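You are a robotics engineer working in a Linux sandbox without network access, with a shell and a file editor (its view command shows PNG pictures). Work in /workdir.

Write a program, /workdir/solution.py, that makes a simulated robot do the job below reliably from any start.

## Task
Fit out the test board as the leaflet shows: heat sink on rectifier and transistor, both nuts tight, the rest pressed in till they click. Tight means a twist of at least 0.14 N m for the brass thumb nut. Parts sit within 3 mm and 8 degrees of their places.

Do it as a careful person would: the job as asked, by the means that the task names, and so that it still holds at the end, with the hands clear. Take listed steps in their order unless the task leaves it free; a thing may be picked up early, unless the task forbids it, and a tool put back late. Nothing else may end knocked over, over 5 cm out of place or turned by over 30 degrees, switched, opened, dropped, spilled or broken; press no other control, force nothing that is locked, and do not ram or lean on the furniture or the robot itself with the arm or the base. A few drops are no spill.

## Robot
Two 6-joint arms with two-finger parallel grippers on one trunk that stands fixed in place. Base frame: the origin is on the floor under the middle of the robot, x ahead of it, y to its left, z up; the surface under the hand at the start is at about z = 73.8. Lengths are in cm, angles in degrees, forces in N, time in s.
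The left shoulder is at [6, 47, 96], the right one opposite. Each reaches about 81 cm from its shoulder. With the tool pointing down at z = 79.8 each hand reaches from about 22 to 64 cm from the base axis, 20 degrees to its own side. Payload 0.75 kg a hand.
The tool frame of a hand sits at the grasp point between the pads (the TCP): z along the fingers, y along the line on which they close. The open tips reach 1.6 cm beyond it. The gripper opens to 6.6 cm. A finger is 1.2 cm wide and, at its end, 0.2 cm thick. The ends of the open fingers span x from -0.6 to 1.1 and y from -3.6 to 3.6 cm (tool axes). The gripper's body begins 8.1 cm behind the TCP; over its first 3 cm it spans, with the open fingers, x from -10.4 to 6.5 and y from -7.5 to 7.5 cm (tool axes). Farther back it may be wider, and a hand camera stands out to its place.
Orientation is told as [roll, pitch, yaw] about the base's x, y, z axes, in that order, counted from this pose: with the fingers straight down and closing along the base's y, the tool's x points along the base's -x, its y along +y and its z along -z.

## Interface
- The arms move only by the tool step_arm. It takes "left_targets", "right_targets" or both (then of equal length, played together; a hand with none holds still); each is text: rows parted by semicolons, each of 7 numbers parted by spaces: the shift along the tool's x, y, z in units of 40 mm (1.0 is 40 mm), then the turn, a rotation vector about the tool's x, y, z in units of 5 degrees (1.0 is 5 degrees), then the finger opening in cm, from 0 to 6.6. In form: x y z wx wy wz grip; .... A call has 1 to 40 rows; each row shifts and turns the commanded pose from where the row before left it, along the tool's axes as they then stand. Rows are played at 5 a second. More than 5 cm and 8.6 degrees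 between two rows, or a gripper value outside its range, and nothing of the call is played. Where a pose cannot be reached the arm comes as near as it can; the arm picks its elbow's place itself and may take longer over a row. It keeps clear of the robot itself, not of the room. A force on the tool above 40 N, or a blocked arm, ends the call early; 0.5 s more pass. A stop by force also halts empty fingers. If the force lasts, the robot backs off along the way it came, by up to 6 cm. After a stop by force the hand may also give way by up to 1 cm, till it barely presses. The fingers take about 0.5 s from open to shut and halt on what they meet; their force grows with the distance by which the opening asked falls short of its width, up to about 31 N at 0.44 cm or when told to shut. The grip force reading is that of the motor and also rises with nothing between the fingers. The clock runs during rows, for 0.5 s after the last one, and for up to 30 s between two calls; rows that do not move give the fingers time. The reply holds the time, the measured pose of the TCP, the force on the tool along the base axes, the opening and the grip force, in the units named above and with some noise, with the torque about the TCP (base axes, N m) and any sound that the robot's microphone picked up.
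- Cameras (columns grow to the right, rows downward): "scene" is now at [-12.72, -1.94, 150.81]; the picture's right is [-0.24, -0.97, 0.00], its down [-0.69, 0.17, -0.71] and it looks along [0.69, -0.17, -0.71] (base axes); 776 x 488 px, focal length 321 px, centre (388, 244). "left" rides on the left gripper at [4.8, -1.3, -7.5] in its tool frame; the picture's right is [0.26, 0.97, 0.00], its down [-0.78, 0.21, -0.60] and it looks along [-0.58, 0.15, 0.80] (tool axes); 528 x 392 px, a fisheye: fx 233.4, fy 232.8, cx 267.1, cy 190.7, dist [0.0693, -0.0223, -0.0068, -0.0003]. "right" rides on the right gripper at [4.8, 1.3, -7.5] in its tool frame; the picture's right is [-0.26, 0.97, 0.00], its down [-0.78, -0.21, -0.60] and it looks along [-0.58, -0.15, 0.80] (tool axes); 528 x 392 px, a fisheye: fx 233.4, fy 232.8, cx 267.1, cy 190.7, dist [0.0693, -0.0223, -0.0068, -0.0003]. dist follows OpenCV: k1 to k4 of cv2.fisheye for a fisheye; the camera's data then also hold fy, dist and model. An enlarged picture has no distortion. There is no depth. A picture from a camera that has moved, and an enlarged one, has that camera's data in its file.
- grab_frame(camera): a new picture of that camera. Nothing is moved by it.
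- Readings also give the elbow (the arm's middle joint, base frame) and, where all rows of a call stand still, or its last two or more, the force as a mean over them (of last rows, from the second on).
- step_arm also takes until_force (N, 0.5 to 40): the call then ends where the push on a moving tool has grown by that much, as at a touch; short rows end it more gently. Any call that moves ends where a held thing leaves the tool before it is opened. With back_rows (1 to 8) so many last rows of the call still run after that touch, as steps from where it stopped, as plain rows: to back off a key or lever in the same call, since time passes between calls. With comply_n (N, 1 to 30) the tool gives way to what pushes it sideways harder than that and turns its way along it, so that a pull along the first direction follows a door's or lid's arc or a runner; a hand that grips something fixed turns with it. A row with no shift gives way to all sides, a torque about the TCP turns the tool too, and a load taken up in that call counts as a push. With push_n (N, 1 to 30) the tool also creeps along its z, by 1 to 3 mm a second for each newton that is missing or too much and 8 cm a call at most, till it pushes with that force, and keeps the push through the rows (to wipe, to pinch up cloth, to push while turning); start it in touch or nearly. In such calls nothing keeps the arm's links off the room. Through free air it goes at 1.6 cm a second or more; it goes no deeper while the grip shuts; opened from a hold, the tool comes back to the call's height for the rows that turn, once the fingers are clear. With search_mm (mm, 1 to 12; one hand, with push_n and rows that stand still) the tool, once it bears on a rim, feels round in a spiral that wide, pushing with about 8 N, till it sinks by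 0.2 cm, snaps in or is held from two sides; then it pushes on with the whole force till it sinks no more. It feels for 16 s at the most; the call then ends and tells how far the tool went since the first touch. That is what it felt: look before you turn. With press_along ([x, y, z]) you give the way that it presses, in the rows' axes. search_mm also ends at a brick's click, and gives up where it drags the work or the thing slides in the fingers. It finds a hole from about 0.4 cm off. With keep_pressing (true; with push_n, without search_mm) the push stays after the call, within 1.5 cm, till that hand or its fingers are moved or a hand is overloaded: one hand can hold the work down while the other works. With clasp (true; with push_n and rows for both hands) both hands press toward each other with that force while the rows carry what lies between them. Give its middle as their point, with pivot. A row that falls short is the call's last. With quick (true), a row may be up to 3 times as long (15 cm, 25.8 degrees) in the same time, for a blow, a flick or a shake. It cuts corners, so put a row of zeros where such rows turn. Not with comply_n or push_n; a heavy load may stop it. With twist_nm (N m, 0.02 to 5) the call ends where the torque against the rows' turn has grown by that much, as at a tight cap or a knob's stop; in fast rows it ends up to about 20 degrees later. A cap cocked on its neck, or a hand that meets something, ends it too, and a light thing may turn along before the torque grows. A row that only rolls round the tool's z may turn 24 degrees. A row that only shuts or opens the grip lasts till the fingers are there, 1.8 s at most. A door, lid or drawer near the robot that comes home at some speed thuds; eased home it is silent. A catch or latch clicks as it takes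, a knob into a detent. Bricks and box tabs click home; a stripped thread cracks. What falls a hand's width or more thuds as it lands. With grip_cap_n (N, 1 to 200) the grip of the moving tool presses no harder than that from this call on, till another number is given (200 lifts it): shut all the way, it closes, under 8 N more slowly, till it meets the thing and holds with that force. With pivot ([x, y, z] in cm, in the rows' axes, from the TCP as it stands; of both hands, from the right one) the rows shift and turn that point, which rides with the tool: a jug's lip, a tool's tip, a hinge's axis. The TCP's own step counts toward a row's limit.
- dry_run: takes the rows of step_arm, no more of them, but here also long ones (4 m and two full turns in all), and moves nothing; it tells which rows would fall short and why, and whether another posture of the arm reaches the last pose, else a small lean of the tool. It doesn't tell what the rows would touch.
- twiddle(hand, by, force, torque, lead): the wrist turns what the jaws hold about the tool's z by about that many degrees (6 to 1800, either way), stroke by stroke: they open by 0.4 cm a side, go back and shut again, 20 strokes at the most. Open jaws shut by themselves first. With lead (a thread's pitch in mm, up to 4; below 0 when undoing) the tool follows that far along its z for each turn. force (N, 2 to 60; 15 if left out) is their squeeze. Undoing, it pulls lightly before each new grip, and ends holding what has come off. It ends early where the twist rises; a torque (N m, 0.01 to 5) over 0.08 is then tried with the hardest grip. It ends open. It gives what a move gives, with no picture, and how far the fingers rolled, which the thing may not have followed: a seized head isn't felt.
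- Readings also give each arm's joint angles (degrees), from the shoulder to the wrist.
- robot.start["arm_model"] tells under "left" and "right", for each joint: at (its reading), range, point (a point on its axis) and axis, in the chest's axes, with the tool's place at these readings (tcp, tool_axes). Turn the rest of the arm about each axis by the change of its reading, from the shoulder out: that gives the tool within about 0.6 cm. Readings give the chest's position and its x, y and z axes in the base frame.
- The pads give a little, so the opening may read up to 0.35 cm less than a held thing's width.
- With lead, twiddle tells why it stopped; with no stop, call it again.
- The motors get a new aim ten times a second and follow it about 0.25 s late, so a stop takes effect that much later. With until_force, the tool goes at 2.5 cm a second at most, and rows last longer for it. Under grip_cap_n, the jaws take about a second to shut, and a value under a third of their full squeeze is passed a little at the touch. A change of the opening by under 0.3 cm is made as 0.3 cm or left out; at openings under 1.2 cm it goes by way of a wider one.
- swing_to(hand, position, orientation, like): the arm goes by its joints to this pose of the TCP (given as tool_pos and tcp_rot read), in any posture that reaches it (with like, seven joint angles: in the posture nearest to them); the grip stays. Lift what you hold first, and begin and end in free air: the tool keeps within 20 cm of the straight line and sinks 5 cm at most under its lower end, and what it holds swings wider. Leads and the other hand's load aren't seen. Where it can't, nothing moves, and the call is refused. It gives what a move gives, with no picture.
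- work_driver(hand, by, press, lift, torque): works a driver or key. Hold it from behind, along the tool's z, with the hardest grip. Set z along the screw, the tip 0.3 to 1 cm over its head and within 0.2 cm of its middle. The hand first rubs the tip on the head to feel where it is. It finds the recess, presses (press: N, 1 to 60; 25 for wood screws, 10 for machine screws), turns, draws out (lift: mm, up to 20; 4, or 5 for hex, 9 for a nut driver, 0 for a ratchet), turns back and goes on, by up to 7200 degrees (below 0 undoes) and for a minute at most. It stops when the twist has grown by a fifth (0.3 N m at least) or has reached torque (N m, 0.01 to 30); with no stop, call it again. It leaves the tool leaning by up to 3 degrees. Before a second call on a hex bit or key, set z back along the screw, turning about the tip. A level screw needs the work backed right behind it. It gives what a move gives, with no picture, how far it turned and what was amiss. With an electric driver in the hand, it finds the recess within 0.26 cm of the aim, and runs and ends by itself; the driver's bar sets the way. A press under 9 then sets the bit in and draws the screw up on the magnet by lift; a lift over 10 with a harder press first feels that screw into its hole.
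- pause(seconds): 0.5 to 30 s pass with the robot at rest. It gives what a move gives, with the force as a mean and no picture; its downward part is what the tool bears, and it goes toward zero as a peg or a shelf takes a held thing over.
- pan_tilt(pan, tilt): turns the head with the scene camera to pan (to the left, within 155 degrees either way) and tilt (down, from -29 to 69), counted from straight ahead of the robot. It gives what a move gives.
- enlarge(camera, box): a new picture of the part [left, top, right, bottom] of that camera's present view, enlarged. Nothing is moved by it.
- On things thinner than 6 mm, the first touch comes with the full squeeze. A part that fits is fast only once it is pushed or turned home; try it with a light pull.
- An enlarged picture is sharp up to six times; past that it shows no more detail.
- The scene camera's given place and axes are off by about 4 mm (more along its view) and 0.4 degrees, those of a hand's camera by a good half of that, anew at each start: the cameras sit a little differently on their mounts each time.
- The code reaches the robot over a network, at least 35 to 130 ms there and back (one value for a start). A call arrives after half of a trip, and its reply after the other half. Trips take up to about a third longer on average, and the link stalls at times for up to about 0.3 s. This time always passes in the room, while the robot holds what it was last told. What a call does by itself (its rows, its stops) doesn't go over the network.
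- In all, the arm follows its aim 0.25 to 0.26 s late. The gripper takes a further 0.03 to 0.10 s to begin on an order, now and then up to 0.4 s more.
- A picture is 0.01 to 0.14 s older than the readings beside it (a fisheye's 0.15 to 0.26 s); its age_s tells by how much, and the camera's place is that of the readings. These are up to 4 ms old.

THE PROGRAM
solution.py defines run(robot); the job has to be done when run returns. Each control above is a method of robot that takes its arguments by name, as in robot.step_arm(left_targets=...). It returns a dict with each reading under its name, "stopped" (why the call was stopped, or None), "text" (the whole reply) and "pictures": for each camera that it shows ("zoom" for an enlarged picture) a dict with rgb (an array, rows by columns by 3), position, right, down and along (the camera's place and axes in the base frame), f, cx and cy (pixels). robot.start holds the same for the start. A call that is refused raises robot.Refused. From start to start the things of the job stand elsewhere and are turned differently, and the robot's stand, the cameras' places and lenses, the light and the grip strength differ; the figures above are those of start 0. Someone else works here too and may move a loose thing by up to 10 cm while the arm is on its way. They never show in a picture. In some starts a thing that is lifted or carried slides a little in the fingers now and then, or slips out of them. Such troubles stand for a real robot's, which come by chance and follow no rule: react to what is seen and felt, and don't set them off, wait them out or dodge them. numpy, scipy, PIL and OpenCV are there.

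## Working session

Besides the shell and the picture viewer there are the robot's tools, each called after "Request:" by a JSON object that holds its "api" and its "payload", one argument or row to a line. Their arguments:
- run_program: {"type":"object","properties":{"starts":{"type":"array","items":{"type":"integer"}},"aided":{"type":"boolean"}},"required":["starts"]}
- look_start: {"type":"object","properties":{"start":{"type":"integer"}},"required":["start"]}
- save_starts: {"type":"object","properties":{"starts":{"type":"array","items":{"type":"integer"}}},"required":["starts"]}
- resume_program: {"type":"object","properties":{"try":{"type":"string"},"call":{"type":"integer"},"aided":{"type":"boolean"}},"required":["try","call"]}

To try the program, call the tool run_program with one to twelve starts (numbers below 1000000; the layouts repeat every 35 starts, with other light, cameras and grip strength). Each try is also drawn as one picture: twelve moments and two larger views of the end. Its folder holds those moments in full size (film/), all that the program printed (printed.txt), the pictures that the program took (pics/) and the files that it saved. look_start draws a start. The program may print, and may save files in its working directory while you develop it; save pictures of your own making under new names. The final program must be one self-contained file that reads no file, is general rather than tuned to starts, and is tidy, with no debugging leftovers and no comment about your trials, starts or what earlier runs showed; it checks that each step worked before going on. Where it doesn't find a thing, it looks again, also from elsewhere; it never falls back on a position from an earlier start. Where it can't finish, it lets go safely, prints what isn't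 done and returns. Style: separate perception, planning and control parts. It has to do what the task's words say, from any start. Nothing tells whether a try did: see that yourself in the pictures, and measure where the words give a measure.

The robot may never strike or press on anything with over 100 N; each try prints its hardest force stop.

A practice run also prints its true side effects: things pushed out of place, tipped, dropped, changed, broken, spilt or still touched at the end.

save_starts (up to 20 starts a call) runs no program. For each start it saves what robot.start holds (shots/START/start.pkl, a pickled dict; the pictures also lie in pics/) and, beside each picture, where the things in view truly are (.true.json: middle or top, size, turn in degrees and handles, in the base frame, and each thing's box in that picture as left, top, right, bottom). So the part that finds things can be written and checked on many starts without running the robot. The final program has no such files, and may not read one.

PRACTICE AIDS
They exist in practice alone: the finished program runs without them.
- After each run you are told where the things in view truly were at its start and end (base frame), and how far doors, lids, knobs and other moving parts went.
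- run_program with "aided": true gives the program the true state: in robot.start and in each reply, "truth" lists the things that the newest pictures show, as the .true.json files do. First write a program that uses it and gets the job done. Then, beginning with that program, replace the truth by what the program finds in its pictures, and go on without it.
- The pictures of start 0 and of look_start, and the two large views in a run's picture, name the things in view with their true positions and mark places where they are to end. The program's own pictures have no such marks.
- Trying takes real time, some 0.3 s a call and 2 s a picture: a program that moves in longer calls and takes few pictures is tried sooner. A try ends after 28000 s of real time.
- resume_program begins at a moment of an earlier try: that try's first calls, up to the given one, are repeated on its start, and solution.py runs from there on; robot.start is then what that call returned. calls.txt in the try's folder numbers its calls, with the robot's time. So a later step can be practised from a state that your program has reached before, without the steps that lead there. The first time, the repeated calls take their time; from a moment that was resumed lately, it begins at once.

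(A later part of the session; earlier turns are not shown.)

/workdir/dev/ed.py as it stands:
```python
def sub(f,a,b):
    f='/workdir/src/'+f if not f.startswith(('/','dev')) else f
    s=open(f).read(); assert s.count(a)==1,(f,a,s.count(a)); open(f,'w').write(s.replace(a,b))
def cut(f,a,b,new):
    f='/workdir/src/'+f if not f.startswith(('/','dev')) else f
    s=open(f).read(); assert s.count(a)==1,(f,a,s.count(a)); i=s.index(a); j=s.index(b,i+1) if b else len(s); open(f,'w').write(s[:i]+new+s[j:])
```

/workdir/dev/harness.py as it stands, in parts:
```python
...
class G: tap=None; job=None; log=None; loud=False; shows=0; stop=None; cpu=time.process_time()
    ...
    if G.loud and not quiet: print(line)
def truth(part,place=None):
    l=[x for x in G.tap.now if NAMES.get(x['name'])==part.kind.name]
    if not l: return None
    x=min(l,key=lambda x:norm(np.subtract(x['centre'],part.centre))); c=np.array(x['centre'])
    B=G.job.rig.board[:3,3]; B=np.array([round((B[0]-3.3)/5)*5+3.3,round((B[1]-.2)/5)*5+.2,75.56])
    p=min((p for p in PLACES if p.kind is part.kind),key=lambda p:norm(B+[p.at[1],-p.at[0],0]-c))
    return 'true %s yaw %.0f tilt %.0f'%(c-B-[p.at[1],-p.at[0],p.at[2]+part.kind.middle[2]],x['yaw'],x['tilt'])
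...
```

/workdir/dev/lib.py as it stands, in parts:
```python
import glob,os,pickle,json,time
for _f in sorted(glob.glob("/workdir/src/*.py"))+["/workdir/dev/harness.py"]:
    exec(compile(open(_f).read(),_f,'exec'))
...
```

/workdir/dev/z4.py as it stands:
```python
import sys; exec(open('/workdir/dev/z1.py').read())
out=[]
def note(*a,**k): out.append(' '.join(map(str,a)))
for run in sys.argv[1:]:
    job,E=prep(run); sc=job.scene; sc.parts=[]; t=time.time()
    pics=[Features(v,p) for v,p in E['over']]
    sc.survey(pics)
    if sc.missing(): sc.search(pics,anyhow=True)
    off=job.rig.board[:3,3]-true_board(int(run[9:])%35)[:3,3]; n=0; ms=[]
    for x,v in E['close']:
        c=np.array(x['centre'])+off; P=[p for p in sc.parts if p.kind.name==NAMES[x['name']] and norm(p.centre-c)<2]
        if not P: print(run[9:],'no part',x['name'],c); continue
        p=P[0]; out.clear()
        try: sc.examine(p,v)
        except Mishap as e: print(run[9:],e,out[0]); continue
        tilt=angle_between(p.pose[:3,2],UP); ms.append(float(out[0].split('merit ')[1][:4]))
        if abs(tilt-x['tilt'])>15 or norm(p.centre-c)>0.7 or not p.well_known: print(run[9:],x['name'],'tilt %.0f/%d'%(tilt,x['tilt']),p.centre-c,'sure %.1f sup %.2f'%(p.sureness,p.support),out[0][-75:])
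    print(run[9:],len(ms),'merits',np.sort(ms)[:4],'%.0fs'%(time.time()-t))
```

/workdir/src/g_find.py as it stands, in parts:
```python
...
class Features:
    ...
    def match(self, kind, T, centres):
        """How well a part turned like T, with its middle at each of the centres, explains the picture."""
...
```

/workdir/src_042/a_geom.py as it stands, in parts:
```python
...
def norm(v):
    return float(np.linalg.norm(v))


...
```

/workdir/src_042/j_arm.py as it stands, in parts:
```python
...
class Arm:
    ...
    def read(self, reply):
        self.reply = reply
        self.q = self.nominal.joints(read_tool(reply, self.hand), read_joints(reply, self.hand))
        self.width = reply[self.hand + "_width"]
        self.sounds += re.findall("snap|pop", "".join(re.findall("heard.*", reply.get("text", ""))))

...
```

```bash
cd /workdir; python3 - <<'E'
exec(open('/workdir/dev/ed.py').read())
sub('dev/harness.py',"def truth(part,place=None):\n","def truth(part,place=None):\n    if not G.tap: return None\n")
E
R=$(ls runs | grep ^043); (OMP_NUM_THREADS=1 python3 dev/z4.py $(echo $R | cut -d' ' -f1-6) > /tmp/a.txt 2>&1 &  OMP_NUM_THREADS=1 python3 dev/z4.py $(echo $R | cut -d' ' -f7-12) > /tmp/b.txt 2>&1; wait); cat /tmp/a.txt /tmp/b.txt
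```

```text
18 grey box capacitor tilt 90/90 [ 0.24 -0.14  0.09] sure 0.9 sup 0.95  grey capacitor merit 0.85 sup 0.95 sure 0.9 [ 0.31 -0.19 -0.09] back 0.00 
18 blue can capacitor tilt 90/90 [ 0.08 -0.06  0.20] sure 0.3 sup 0.98 xamine blue can merit 0.89 sup 0.98 sure 0.0 [ 0.25 -0.15 -0.00] back 0.00 
18 purple can capacitor tilt 90/90 [0.05 0.06 0.02] sure 0.0 sup 0.94 examine purple can merit 0.67 sup 0.94 sure 0.0 [0.02 0.05 0.03] back 0.00 
18 no part long heat sink [36.28 20.19 75.00]
18 long heat sink tilt 1/0 [-0.01  0.06  0.01] sure 13.5 sup 0.81 amine heat sink merit 0.54 sup 0.81 sure 9.0 [-0.11 -0.04  0.22] back 0.00 
18 black box capacitor tilt 90/90 [ 0.03  0.05 -0.04] sure 0.3 sup 0.88 ck capacitor merit 0.68 sup 0.88 sure 0.3 [ 0.00 -0.01  0.07] back 0.00 0.3
18 blue can capacitor tilt 90/90 [-0.02 -0.00 -0.00] sure 0.1 sup 0.91 examine blue can merit 0.83 sup 0.91 sure 0.0 [0.02 0.02 0.06] back 0.00 
18 16 merits [0.52 0.54 0.61 0.67] 19s
352 blue can capacitor tilt 90/90 [0.33 0.20 0.19] sure 0.6 sup 0.96 xamine blue can merit 0.77 sup 0.96 sure 0.6 [ 0.08  0.15 -0.01] back 0.00 
352 control card tilt 95/97 [ 0.37  0.10 -0.02] sure 13.5 sup 0.81 amine control card merit 0.56 sup 0.81 sure 9.0 [0.11 0.16 0.08] back 0.00 
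352 grey box capacitor tilt 90/90 [ 0.26 -0.12  0.09] sure 0.4 sup 0.81 ine grey capacitor merit 0.68 sup 0.81 sure 0.0 [0.04 0.04 0.12] back 0.00 
352 black box capacitor tilt 90/90 [ 0.16 -0.01 -0.04] sure 0.4 sup 0.97 k capacitor merit 0.83 sup 0.97 sure 0.2 [-0.01  0.12  0.10] back 0.00 0.29
352 yellow box capacitor tilt 90/90 [-0.08 -0.02 -0.06] sure 0.3 sup 0.96 ellow capacitor merit 0.84 sup 0.96 sure 0.3 [-0.08  0.06 -0.01] back 0.00 
352 black box capacitor tilt 90/90 [-0.10  0.01 -0.09] sure 0.0 sup 0.96 k capacitor merit 0.78 sup 0.96 sure 0.0 [ 0.04  0.10 -0.02] back 0.00 0.48
352 blue can capacitor tilt 90/90 [-0.04 -0.07 -0.33] sure 0.5 sup 0.94 xamine blue can merit 0.75 sup 0.94 sure 0.5 [ 0.11  0.01 -0.14] back 0.00 
352 17 merits [0.48 0.52 0.56 0.68] 19s
353 grey box capacitor tilt 89/90 [-0.05 -0.02  0.01] sure 0.0 sup 0.86  grey capacitor merit 0.68 sup 0.86 sure 0.0 [ 0.15 -0.05  0.01] back 0.00 
353 blue can capacitor tilt 90/90 [-0.02  0.11 -0.33] sure 0.2 sup 0.87 xamine blue can merit 0.75 sup 0.87 sure 0.0 [ 0.04  0.05 -0.11] back 0.00 
353 fuse carrier tilt 90/90 [-0.25  0.01 -0.18] sure 0.5 sup 0.94 ne fuse carrier merit 0.72 sup 0.94 sure 0.2 [-0.22 -0.06 -0.04] back 0.00 
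353 blue can capacitor tilt 90/90 [-0.05  0.21 -0.39] sure 0.4 sup 0.93 xamine blue can merit 0.80 sup 0.93 sure 0.0 [-0.13  0.04 -0.07] back 0.00 
353 yellow box capacitor tilt 90/90 [-0.06  0.02 -0.14] sure 0.7 sup 0.93 ellow capacitor merit 0.86 sup 0.93 sure 0.3 [-0.15 -0.08 -0.05] back 0.00 
353 long heat sink tilt 1/0 [-0.09  0.04 -0.06] sure 13.5 sup 0.79 amine heat sink merit 0.55 sup 0.79 sure 9.0 [-0.30 -0.01  0.18] back 0.00 
353 purple can capacitor tilt 90/90 [ 0.02  0.09 -0.04] sure 0.2 sup 0.92 mine purple can merit 0.65 sup 0.92 sure 0.2 [-0.08  0.04  0.02] back 0.00 
353 black box capacitor tilt 90/90 [ 0.01  0.14 -0.11] sure 0.1 sup 0.95 k capacitor merit 0.74 sup 0.95 sure 0.1 [-0.11 -0.01 -0.01] back 0.00 0.32
353 16 merits [0.40 0.51 0.53 0.55] 16s
355 blue can capacitor tilt 90/82 [ 0.04  0.06 -0.04] sure 0.2 sup 0.85 xamine blue can merit 0.66 sup 0.85 sure 0.3 [-0.03  0.04 -0.07] back 0.00 
355 grey box capacitor tilt 90/90 [ 0.08 -0.05 -0.08] sure 0.0 sup 0.92  grey capacitor merit 0.79 sup 0.92 sure 0.0 [-0.08  0.09  0.02] back 0.00 
355 yellow box capacitor tilt 90/90 [-0.03 -0.00 -0.00] sure 0.9 sup 0.96 ellow capacitor merit 0.88 sup 0.96 sure 0.6 [ 0.03 -0.05  0.02] back 0.00 
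355 black box capacitor tilt 90/90 [ 0.08 -0.12 -0.13] sure 0.3 sup 0.90 k capacitor merit 0.64 sup 0.90 sure 0.0 [ 0.10 -0.08 -0.00] back 0.00 0.29
355 blue can capacitor tilt 90/90 [ 0.04 -0.04 -0.07] sure 0.3 sup 0.95 xamine blue can merit 0.82 sup 0.95 sure 0.0 [ 0.08 -0.07  0.03] back 0.00 
355 16 merits [0.44 0.56 0.57 0.58] 17s
357 grey box capacitor tilt 90/90 [-0.11  0.17  0.16] sure 0.0 sup 0.89  grey capacitor merit 0.69 sup 0.89 sure 0.0 [ 0.20 -0.20 -0.03] back 0.00 
357 black box capacitor tilt 92/90 [-0.08  0.16 -0.07] sure 0.0 sup 0.94 ck capacitor merit 0.62 sup 0.94 sure 0.0 [ 0.03 -0.04  0.04] back 0.00 0.3
357 fuse carrier tilt 90/90 [-0.08  0.08 -0.03] sure 0.2 sup 0.94 ne fuse carrier merit 0.87 sup 0.94 sure 0.0 [-0.04 -0.00  0.06] back 0.00 
357 blue can capacitor tilt 90/90 [-0.01  0.19 -0.07] sure 0.3 sup 0.96 examine blue can merit 0.82 sup 0.96 sure 0.0 [0.04 0.08 0.02] back 0.00 
357 long heat sink tilt 1/0 [-0.00  0.18 -0.09] sure 13.5 sup 0.80 amine heat sink merit 0.54 sup 0.80 sure 9.0 [-0.20  0.07  0.11] back 0.00 
357 purple can capacitor tilt 90/90 [ 0.02  0.13 -0.09] sure 0.9 sup 0.95 mine purple can merit 0.69 sup 0.95 sure 0.9 [-0.10  0.05 -0.01] back 0.00 
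357 blue can capacitor tilt 90/90 [ 0.09  0.05 -0.15] sure 0.7 sup 0.96 xamine blue can merit 0.76 sup 0.96 sure 0.7 [-0.01  0.07 -0.05] back 0.00 
357 black box capacitor tilt 90/90 [ 0.19  0.09 -0.22] sure 0.6 sup 0.82 k capacitor merit 0.48 sup 0.82 sure 0.6 [-0.01  0.07 -0.10] back 0.00 0.24
357 16 merits [0.48 0.53 0.54 0.55] 17s
360 blue can capacitor tilt 90/90 [-0.46  0.07  0.07] sure 0.0 sup 0.94 xamine blue can merit 0.74 sup 0.94 sure 0.0 [ 0.29 -0.12 -0.07] back 0.00 
360 black box capacitor tilt 90/90 [-0.44  0.14 -0.02] sure 0.1 sup 0.94 k capacitor merit 0.73 sup 0.94 sure 0.0 [ 0.21 -0.12 -0.13] back 0.00 0.33
360 fuse carrier tilt 90/90 [-0.42  0.01 -0.04] sure 0.9 sup 0.94 amine fuse carrier merit 0.65 sup 0.94 sure 0.6 [0.06 0.01 0.04] back 0.00 
360 grey box capacitor tilt 90/90 [-0.32  0.05  0.07] sure 0.1 sup 0.83 ine grey capacitor merit 0.70 sup 0.83 sure 0.0 [0.02 0.03 0.09] back 0.00 
360 long heat sink tilt 1/0 [-0.04  0.24 -0.08] sure 13.5 sup 0.80 amine heat sink merit 0.52 sup 0.80 sure 9.0 [-0.06  0.13  0.04] back 0.00 
360 yellow box capacitor tilt 90/90 [ 0.01  0.09 -0.10] sure 0.7 sup 0.94 ellow capacitor merit 0.86 sup 0.94 sure 0.5 [-0.19 -0.16 -0.04] back 0.00 
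360 16 merits [0.52 0.62 0.64 0.65] 18s
363 blue can capacitor tilt 90/90 [-0.05  0.06  0.06] sure 0.1 sup 0.96 xamine blue can merit 0.77 sup 0.96 sure 0.0 [-0.05 -0.01 -0.09] back 0.00 
363 grey box capacitor tilt 90/90 [-0.01 -0.02  0.02] sure 0.8 sup 0.79  grey capacitor merit 0.61 sup 0.79 sure 0.7 [-0.15  0.03  0.07] back 0.00 
363 black box capacitor tilt 90/90 [ 0.16  0.14 -0.14] sure 1.4 sup 0.82 k capacitor merit 0.53 sup 0.82 sure 1.0 [ 0.07  0.11 -0.07] back 0.00 0.22
363 fuse carrier tilt 90/90 [ 0.06 -0.05 -0.05] sure 0.1 sup 0.95 ne fuse carrier merit 0.87 sup 0.95 sure 0.1 [-0.02 -0.01  0.02] back 0.00 
363 long heat sink tilt 1/0 [0.10 0.04 0.06] sure 13.5 sup 0.79 amine heat sink merit 0.44 sup 0.79 sure 9.0 [-0.04  0.03  0.24] back 0.00 
363 purple can capacitor tilt 90/90 [ 0.02  0.16 -0.11] sure 0.2 sup 0.95 mine purple can merit 0.68 sup 0.95 sure 0.0 [ 0.03  0.14 -0.04] back 0.00 
363 black box capacitor tilt 90/90 [-0.03 -0.04 -0.03] sure 0.8 sup 0.96 k capacitor merit 0.68 sup 0.96 sure 0.8 [-0.03 -0.01  0.05] back 0.00 0.27
363 16 merits [0.44 0.53 0.53 0.57] 20s
364 grey box capacitor tilt 90/90 [-0.03  0.03  0.05] sure 0.0 sup 0.77  grey capacitor merit 0.61 sup 0.77 sure 0.0 [-0.07  0.14  0.11] back 0.00 
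364 black box capacitor tilt 90/90 [ 0.05  0.05 -0.08] sure 0.1 sup 0.97 k capacitor merit 0.71 sup 0.97 sure 0.0 [-0.05  0.12  0.05] back 0.00 0.34
364 long heat sink tilt 0/0 [ 0.04  0.04 -0.03] sure 13.5 sup 0.78 amine heat sink merit 0.54 sup 0.78 sure 9.0 [-0.03  0.09  0.09] back 0.00 
364 no part long heat sink [29.47 -8.38 75.01]
364 yellow box capacitor tilt 90/90 [0.07 0.01 0.04] sure 0.3 sup 0.97 ellow capacitor merit 0.86 sup 0.97 sure 0.0 [ 0.03 -0.04  0.05] back 0.00 
364 black box capacitor tilt 90/90 [0.06 0.09 0.02] sure 0.1 sup 0.89 k capacitor merit 0.56 sup 0.89 sure 0.1 [ 0.07 -0.01  0.07] back 0.00 0.26
364 blue can capacitor tilt 90/90 [ 0.12  0.05 -0.07] sure 0.7 sup 0.96 xamine blue can merit 0.69 sup 0.96 sure 0.3 [ 0.11 -0.07  0.00] back 0.00 
364 16 merits [0.54 0.54 0.56 0.57] 18s
365 fuse carrier tilt 90/83 [ 0.06  0.10 -0.02] sure 0.0 sup 0.94 ne fuse carrier merit 0.76 sup 0.94 sure 0.0 [ 0.00  0.11 -0.02] back 0.00 
365 grey box capacitor tilt 90/90 [0.06 0.11 0.05] sure 0.4 sup 0.91  grey capacitor merit 0.83 sup 0.91 sure 0.0 [-0.07  0.14  0.05] back 0.00 
365 blue can capacitor tilt 90/90 [ 0.15  0.18 -0.26] sure 0.8 sup 0.93 xamine blue can merit 0.85 sup 0.93 sure 0.8 [ 0.07  0.12 -0.12] back 0.00 
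365 black box capacitor tilt 90/90 [ 0.11  0.02 -0.06] sure 0.0 sup 0.94 ck capacitor merit 0.68 sup 0.94 sure 0.0 [-0.03 -0.01  0.08] back 0.00 0.4
365 black box capacitor tilt 90/90 [ 0.11  0.04 -0.10] sure 0.0 sup 0.94 lack capacitor merit 0.61 sup 0.94 sure 0.0 [0.00 0.03 0.00] back 0.00 0.29
365 blue can capacitor tilt 90/90 [ 0.14  0.10 -0.17] sure 0.3 sup 0.93 xamine blue can merit 0.74 sup 0.93 sure 0.3 [ 0.07  0.08 -0.04] back 0.00 
365 16 merits [0.53 0.61 0.61 0.64] 20s
366 fuse carrier tilt 90/90 [ 0.15 -0.02 -0.13] sure 0.0 sup 0.96 ne fuse carrier merit 0.88 sup 0.96 sure 0.0 [-0.06  0.09 -0.03] back 0.00 
366 grey box capacitor tilt 90/90 [ 0.07 -0.07 -0.01] sure 0.9 sup 0.80  grey capacitor merit 0.71 sup 0.80 sure 0.8 [-0.09  0.07  0.05] back 0.00 
366 long heat sink tilt 0/0 [-0.01 -0.21 -0.06] sure 13.5 sup 0.79 amine heat sink merit 0.45 sup 0.79 sure 9.0 [-0.14 -0.28  0.13] back 0.00 
366 purple can capacitor tilt 90/90 [ 0.04 -0.02 -0.15] sure 0.0 sup 0.95 mine purple can merit 0.75 sup 0.95 sure 0.0 [-0.06  0.03 -0.05] back 0.00 
366 yellow box capacitor tilt 90/90 [-0.00 -0.00  0.03] sure 0.8 sup 0.95 ellow capacitor merit 0.84 sup 0.95 sure 0.6 [ 0.02 -0.03  0.06] back 0.00 
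366 black box capacitor tilt 90/90 [-0.13 -0.04 -0.10] sure 0.4 sup 0.96 k capacitor merit 0.79 sup 0.96 sure 0.4 [-0.08 -0.02  0.03] back 0.00 0.32
366 16 merits [0.45 0.53 0.54 0.54] 17s
367 grey box capacitor tilt 90/90 [ 0.05 -0.14 -0.04] sure 0.0 sup 0.80  grey capacitor merit 0.60 sup 0.80 sure 0.0 [-0.19 -0.09  0.05] back 0.00 
367 black box capacitor tilt 90/90 [ 0.19  0.02 -0.06] sure 0.4 sup 0.88 k capacitor merit 0.60 sup 0.88 sure 0.1 [-0.14  0.03  0.04] back 0.00 0.28
367 purple can capacitor tilt 90/90 [-0.10  0.00 -0.02] sure 0.9 sup 0.91 mine purple can merit 0.73 sup 0.91 sure 0.9 [-0.04 -0.09  0.02] back 0.00 
367 black box capacitor tilt 90/90 [ 0.05 -0.12 -0.11] sure 0.7 sup 0.95 k capacitor merit 0.78 sup 0.95 sure 0.7 [ 0.00 -0.07  0.02] back 0.00 0.38
367 blue can capacitor tilt 90/90 [ 0.00 -0.05 -0.01] sure 0.6 sup 0.94 xamine blue can merit 0.75 sup 0.94 sure 0.3 [ 0.15 -0.00  0.07] back 0.00 
367 yellow box capacitor tilt 90/90 [ 0.07 -0.02  0.11] sure 0.4 sup 0.97 ellow capacitor merit 0.90 sup 0.97 sure 0.0 [ 0.19 -0.05  0.09] back 0.00 
367 16 merits [0.51 0.54 0.60 0.60] 16s
369 fuse carrier tilt 90/90 [-0.18  0.03 -0.03] sure 0.3 sup 0.97 ne fuse carrier merit 0.76 sup 0.97 sure 0.0 [ 0.11 -0.13 -0.14] back 0.00 
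369 black box capacitor tilt 90/90 [-0.13  0.11 -0.23] sure 0.8 sup 0.99 k capacitor merit 0.81 sup 0.99 sure 0.8 [-0.07  0.07 -0.07] back 0.00 0.36
369 yellow box capacitor tilt 90/90 [-0.02  0.23 -0.01] sure 0.0 sup 0.93 ellow capacitor merit 0.85 sup 0.93 sure 0.0 [-0.05  0.14  0.02] back 0.00 
369 blue can capacitor tilt 90/90 [ 0.13  0.19 -0.31] sure 0.1 sup 0.93 xamine blue can merit 0.79 sup 0.93 sure 0.0 [ 0.00  0.08 -0.05] back 0.00 
369 no part long heat sink [30.75 12.15 75.00]
369 long heat sink tilt 1/0 [0.20 0.28 0.13] sure 13.5 sup 0.82 amine heat sink merit 0.52 sup 0.82 sure 9.0 [-0.00  0.31  0.37] back 0.00 
369 purple can capacitor tilt 93/90 [ 0.16  0.06 -0.01] sure 0.2 sup 0.90 examine purple can merit 0.67 sup 0.90 sure 0.0 [0.01 0.04 0.04] back 0.00 
369 16 merits [0.52 0.58 0.64 0.66] 16s
```

```bash
cd /workdir; grep -h "step_arm>" runs/04[0-2]*/log.txt | cut -d' ' -f2- | cut -c1-110 | sed 's/[0-9.]\+/N/g' | sort | uniq -c | sort -rn | head -12; python3 - <<'E'
import glob,re,numpy as np
R=[]
for f in glob.glob('/workdir/runs/04[12]*/log.txt'):
    for l in open(f):
        m=re.match(r'\d+   board (\w+) \[(.*)\] sup ([\d.]+) len (\d+)',l)
        if m: R.append((m[1]=='scene',np.linalg.norm([float(x) for x in m[2].split()][:3]),float(m[3]),float(m[4])))
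R=np.array(R)
for sc in (0,1):
  for a,b in ((0,.3),(.3,.4),(.4,.45),(.45,.5),(.5,.55),(.55,.6),(.6,.7),(.7,.8),(.8,1.01)):
    r=R[(R[:,0]==sc)&(R[:,2]>=a)&(R[:,2]<b)]
    if len(r): print(sc,a,b,len(r),np.percentile(r[:,1],[50,90,100]).round(2),np.percentile(r[:,3],[0,50]))
E
```

```text
    168   <step_arm>  stops so far: N, the hardest at N N
    164   <step_arm>  heard: snap
     10   <step_arm> stopped in row N (right hand): the held thing left the tool; the commanded pose is now the measu
      7   <step_arm>  heard: pop
      5   <step_arm>  heard: snap stops so far: N, the hardest at N N
      4   <step_arm>  right hand out of reach, approached as far as the arm can: row N (row N: joint N at its end (N i
      3   <step_arm> stopped in row N (right hand): the held thing left the tool; the commanded pose is now the measur
      3   <step_arm> stopped in row N (left hand): the held thing left the tool; the commanded pose is now the measure
      3   <step_arm>  right hand out of reach, approached as far as the arm can: row N (row N: the arm would meet the 
      3   <step_arm>  heard: pop stops so far: N, the hardest at N N
      2   <step_arm>  heard: thud
      1   <step_arm> stopped in row N (right hand): the force on the tool passed its limit at N N (the readings are f
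0 0 0.3 2 [0.12 0.21 0.24] [ 0.  14.5]
0 0.4 0.45 2 [0.41 0.54 0.58] [20.  21.5]
0 0.45 0.5 4 [0.1  0.11 0.11] [24. 31.]
0 0.5 0.55 10 [0.11 0.23 0.24] [20.  20.5]
0 0.55 0.6 34 [0.13 0.22 0.24] [17. 26.]
0 0.6 0.7 38 [0.12 0.19 0.34] [ 7. 26.]
0 0.7 0.8 29 [0.13 0.22 0.31] [10. 22.]
0 0.8 1.01 219 [0.09 0.18 0.41] [ 1. 19.]
1 0.45 0.5 2 [0.02 0.02 0.02] [ 8. 10.]
1 0.6 0.7 2 [0.02 0.02 0.02] [ 8.  10.5]
1 0.7 0.8 33 [0.04 0.11 0.11] [  7. 103.]
1 0.8 1.01 304 [0.06 0.11 0.14] [ 5.  76.5]
```

```bash
cd /workdir; cat dev/lg.sh; grep -n "MISHAP" runs/042_start1/log.txt | cut -c1-200; awk '/plan choke/{f=1} f' runs/042_start1/log.txt | grep -v "board \|  flat\|seen\|width" | head -75 | cut -c1-170
```

```text
# run from to
awk -v a=$2 -v b=${3:-99999} '$1>=a && $1<=b' runs/$1/log.txt | grep -v "seen \|  board \|stroke\|CHECKP" | sed 's/  */ /g; s/\[ /[/g; s/0\.\([0-9][0-9]\)/.\1/g; s/ tilt 0//; s/ sd \[[^]]*\]//' | cut -c1-${4:-140}
96:122 MISHAP the left arm stopped: stopped in row 6 (left hand): the held thing left the tool; the commanded pose is now the measured one ['advance', 'bring', 'lay', 'set_in', 'feel_way_in', 'carry',
398:684 MISHAP the choke isn't seen in its place ['advance', 'bring', 'click', 'check_seat']
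460:746 MISHAP the choke didn't click ['advance', 'bring', 'click']
494:766 MISHAP the fingers closed to 2.1 cm on the choke ['advance', 'bring', 'pick']
630 plan choke right final cost 2.4 w 3.0 lean 51 45 room 23 14
632 examine choke merit 0.65 sup 0.96 sure 9.0 [-0.10  0.22 -0.02] back 0.82 
634 arrive [-0.01 -0.08 -0.11] [-0.30  0.09 -0.01]
639 in hand [ 0.01 -0.00  0.05  0.07  4.68 -0.24] sup 0.86 len 15.8
641 in hand [-0.04  0.04  0.06  0.04 -0.38 -0.40] sup 0.85 len 16.1
643  rim [ 0.00 -0.45] -> [0.17 0.15] z -0.29 true [ 0.10 -0.50  0.44] yaw 90 tilt 9
644  rim [ 0.00 -0.45] -> [0.14 0.12] z -0.34 true [ 0.00 -0.50  0.44] yaw 90 tilt 10
645  peck [0.04 0.04] -> [0.11 0.19] drop 0.10 [ 0.44 -0.34 -0.17] true [0.00 0.00 0.34] yaw 90 tilt 10
646   on [0.12 0.45] drop 0.21 true [0.00 0.30 0.24] yaw 91 tilt 10
647  peck [0.04 0.04] -> [0.16 0.07] drop 0.13 [ 0.42 -0.47  0.01] true [ 0.00 -0.10  0.34] yaw 90 tilt 11
648   on [0.15 0.10] drop 0.17 true [ 0.00 -0.10  0.24] yaw 90 tilt 12
649  peck [0.00 0.00] -> [ 0.15 -0.16] drop 0.12 [ 0.33 -0.35 -0.07] true [ 0.00 -0.30  0.34] yaw 90 tilt 12
650   on [ 0.13 -0.09] drop 0.17 true [ 0.00 -0.30  0.34] yaw 90 tilt 13
651  peck [-0.04  0.04] -> [ 0.08 -0.01] drop 0.16 [ 0.28 -0.36 -0.08] true [ 0.00 -0.20  0.34] yaw 89 tilt 12
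652   on [ 0.07 -0.01] drop 0.17 true [ 0.00 -0.20  0.34] yaw 90 tilt 12
653  peck [-0.04  0.04] -> [0.08 0.06] drop 0.18 [ 0.35 -0.52  0.05] true [ 0.00 -0.10  0.34] yaw 90 tilt 12
654   on [ 0.06 -0.06] drop 0.17 true [ 0.00 -0.20  0.34] yaw 90 tilt 12
655  peck [-0.08  0.08] -> [ 0.09 -0.23] drop 0.13 [ 0.22 -0.37 -0.26] true [ 0.00 -0.40  0.34] yaw 89 tilt 12
656   on [ 0.06 -0.21] drop 0.18 true [ 0.00 -0.40  0.34] yaw 90 tilt 13
658 in hand [-0.00  0.04  0.10 -0.01  0.44 -0.14] sup 0.94 len 12.9
660  rim [-0.00 -0.45] -> [ 0.16 -0.07] z -0.48 true [ 0.00 -0.70  0.44] yaw 90 tilt 13
661  rim [-0.00 -0.45] -> [0.15 0.17] z -0.36 true [ 0.00 -0.50  0.54] yaw 90 tilt 13
662  peck [0.04 0.04] -> [0.15 0.20] drop 0.10 [ 0.55 -0.33 -0.19] true [0.00 0.00 0.44] yaw 90 tilt 13
663   on [0.19 0.14] drop 0.22 true [0.00 0.00 0.34] yaw 91 tilt 13
664  sink 9.0 [ 0.06  0.12  0.36 -0.03 -0.23 -0.18] [] true [0.10 0.10 0.34] yaw 90 tilt 13
667 in hand [-0.02  0.02  0.03  0.03  0.11 -0.16] sup 0.83 len 14.5
669 in hand [ 0.02  0.02  0.13  0.04  1.42 -0.30] sup 0.88 len 12.2
671  rim [ 0.00 -0.45] -> [0.24 0.06] z -0.17 true [ 0.10 -0.60  0.74] yaw 90 tilt 13
672  peck [0.00 0.00] -> [0.14 0.06] drop 0.27 [ 0.32 -0.17 -0.36] true [ 0.00 -0.10  0.44] yaw 90 tilt 13
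673   on [0.16 0.04] drop 0.37 true [ 0.00 -0.10  0.34] yaw 90 tilt 13
674  sink 9.0 [ 0.10  0.01  0.21 -0.14 -0.27 -0.17] [] true [ 0.10 -0.10  0.34] yaw 90 tilt 13
675  sink 15.0 [ 0.10  0.02  0.20  0.43 -0.18 -0.10] [] true [ 0.10 -0.10  0.34] yaw 90 tilt 13
676  sink 21.0 [ 0.02  0.06  0.12  0.11  0.05 -0.64] [] true [ 0.00 -0.10  0.34] yaw 89 tilt 13
677  sink 27.0 [-0.00  0.03  0.12  0.92  0.20 -0.42] [] true [ 0.00 -0.20  0.34] yaw 89 tilt 12
684 in place? choke 1 [0.81 0.87 0.68 0.85 0.73] [  0.30   0.09   0.20   1.85 -11.00  -0.08] true [ 0.00 -0.10  0.24] yaw 90 tilt 12
684 CHECKPOINT clock 1785 cpu 87 ['nut', 'heat ']
691 survey: missing []
693 examine choke merit 0.45 sup 0.78 sure 9.0 [-0.07 -0.00  0.02] back 0.00 
695 examine choke merit 0.57 sup 0.89 sure 9.0 [-0.23 -0.01  0.02] back 0.75 
698  top 21.0 [ 0.17  0.03 -0.10  0.16 -0.15 -0.39] [] true [ 0.00 -0.10  0.24] yaw 90 tilt 12
699  top 33.0 [-0.08  0.03 -0.04  0.56  0.15 -0.13] [] true [-0.10 -0.10  0.34] yaw 89 tilt 12
704  top 21.0 [ 0.11  0.12 -0.05  0.38 -0.18 -0.34] [] true [ 0.00 -0.10  0.24] yaw 89 tilt 12
705  top 33.0 [-0.11  0.10 -0.02  0.38  0.19 -0.02] [] true [-0.10 -0.10  0.34] yaw 89 tilt 12
707 plan choke right final cost 1.9 w 3.0 lean 30 30 room 12 11
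709 examine choke merit 0.58 sup 0.92 sure 9.0 [ 0.09 -0.27 -0.03] back 0.80 
711 arrive [0.02 0.02 0.06] [ 0.14 -0.23 -0.06]
715 in hand [ 0.07 -0.01 -0.00  0.01  0.20 -0.05] sup 0.94 len 10.4
717 in hand [ 0.09 -0.03 -0.02  0.03  0.25  0.03] sup 0.95 len 10.2
719  rim [-0.00 -0.45] -> [-0.10 -0.31] z -0.77 true [ 0.00 -0.80  0.44] yaw 90 tilt 14
720  rim [-0.00 -0.45] -> [-0.10 -0.17] z -0.80 true [ 0.00 -0.70  0.44] yaw 91 tilt 14
721  rim [-0.00 -0.45] -> [0.29 0.07] z -0.29 true [ 0.30 -0.50  0.94] yaw 90 tilt 14
722  peck [0.00 0.04] -> [-0.10 -0.32] drop 0.55 [-0.32  0.00 -0.18] true [ 0.00 -0.40  0.34] yaw 90 tilt 14
723  sink 9.0 [-0.01 -0.03  0.01  0.19 -0.19  0.14] [] true [ 0.00 -0.40  0.34] yaw 91 tilt 14
724  sink 15.0 [-0.01 -0.00 -0.03 -0.18  0.06 -0.03] [] true [ 0.00 -0.40  0.34] yaw 90 tilt 14
725  sink 21.0 [-0.05 -0.00 -0.04  0.55  0.09 -0.47] [] true [ 0.00 -0.40  0.34] yaw 90 tilt 14
726  sink 27.0 [-0.04  0.05 -0.06  0.37  0.08 -0.20] [] true [ 0.00 -0.40  0.34] yaw 90 tilt 14
733 in place? choke 0 [0.80 0.78 0.71 0.79 0.76] [-0.07 -0.01  0.10  0.21 -0.28 -0.09] true [ 0.00 -0.50  0.34] yaw 90 tilt 14
737  top 21.0 [-0.02  0.05 -0.03  0.02  0.07  0.25] [] true [ 0.00 -0.50  0.34] yaw 90 tilt 14
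738  top 33.0 [-0.01  0.08 -0.06  0.38  0.02 -0.15] [] true [ 0.00 -0.40  0.34] yaw 90 tilt 14
743  top 21.0 [-0.01  0.03 -0.00  0.33 -0.24 -0.20] [] true [ 0.00 -0.40  0.34] yaw 90 tilt 14
744  top 33.0 [ 0.02  0.05 -0.04  0.23  0.11 -0.04] [] true [ 0.00 -0.40  0.34] yaw 90 tilt 14
746 MISHAP the choke didn't click ['advance', 'bring', 'click']
746 CHECKPOINT clock 1915 cpu 100 ['nut', 'heat ']
755 survey: missing []
757 examine choke merit 0.38 sup 0.71 sure 9.0 [ 0.28 -0.33  0.05] back 0.00 
759 examine choke merit 0.35 sup 0.74 sure 9.0 [ 1.84 -0.64 -0.09] back 0.00 
761 examine choke merit 0.40 sup 0.86 sure 9.0 [-1.49  1.10 -0.22] back 0.58 
761 plan choke right final cost 2.1 w 3.0 lean 32 30 room 19 10
763 examine choke merit 0.31 sup 0.70 sure 9.0 [-0.31 -0.06 -0.14] back 0.66 
764 arrive [ 0.08 -0.04 -0.11] [ 0.03 -0.14 -0.12]
766 MISHAP the fingers closed to 2.1 cm on the choke ['advance', 'bring', 'pick']
766 CHECKPOINT clock 1969 cpu 117 ['nut', 'heat ']
774 survey: missing []
776 examine choke merit 0.52 sup 0.75 sure 9.0 [ 0.17 -0.03 -0.02] back 0.00 
778 examine choke merit 0.54 sup 0.84 sure 9.0 [ 0.01 -0.66  0.02] back 0.68 
```

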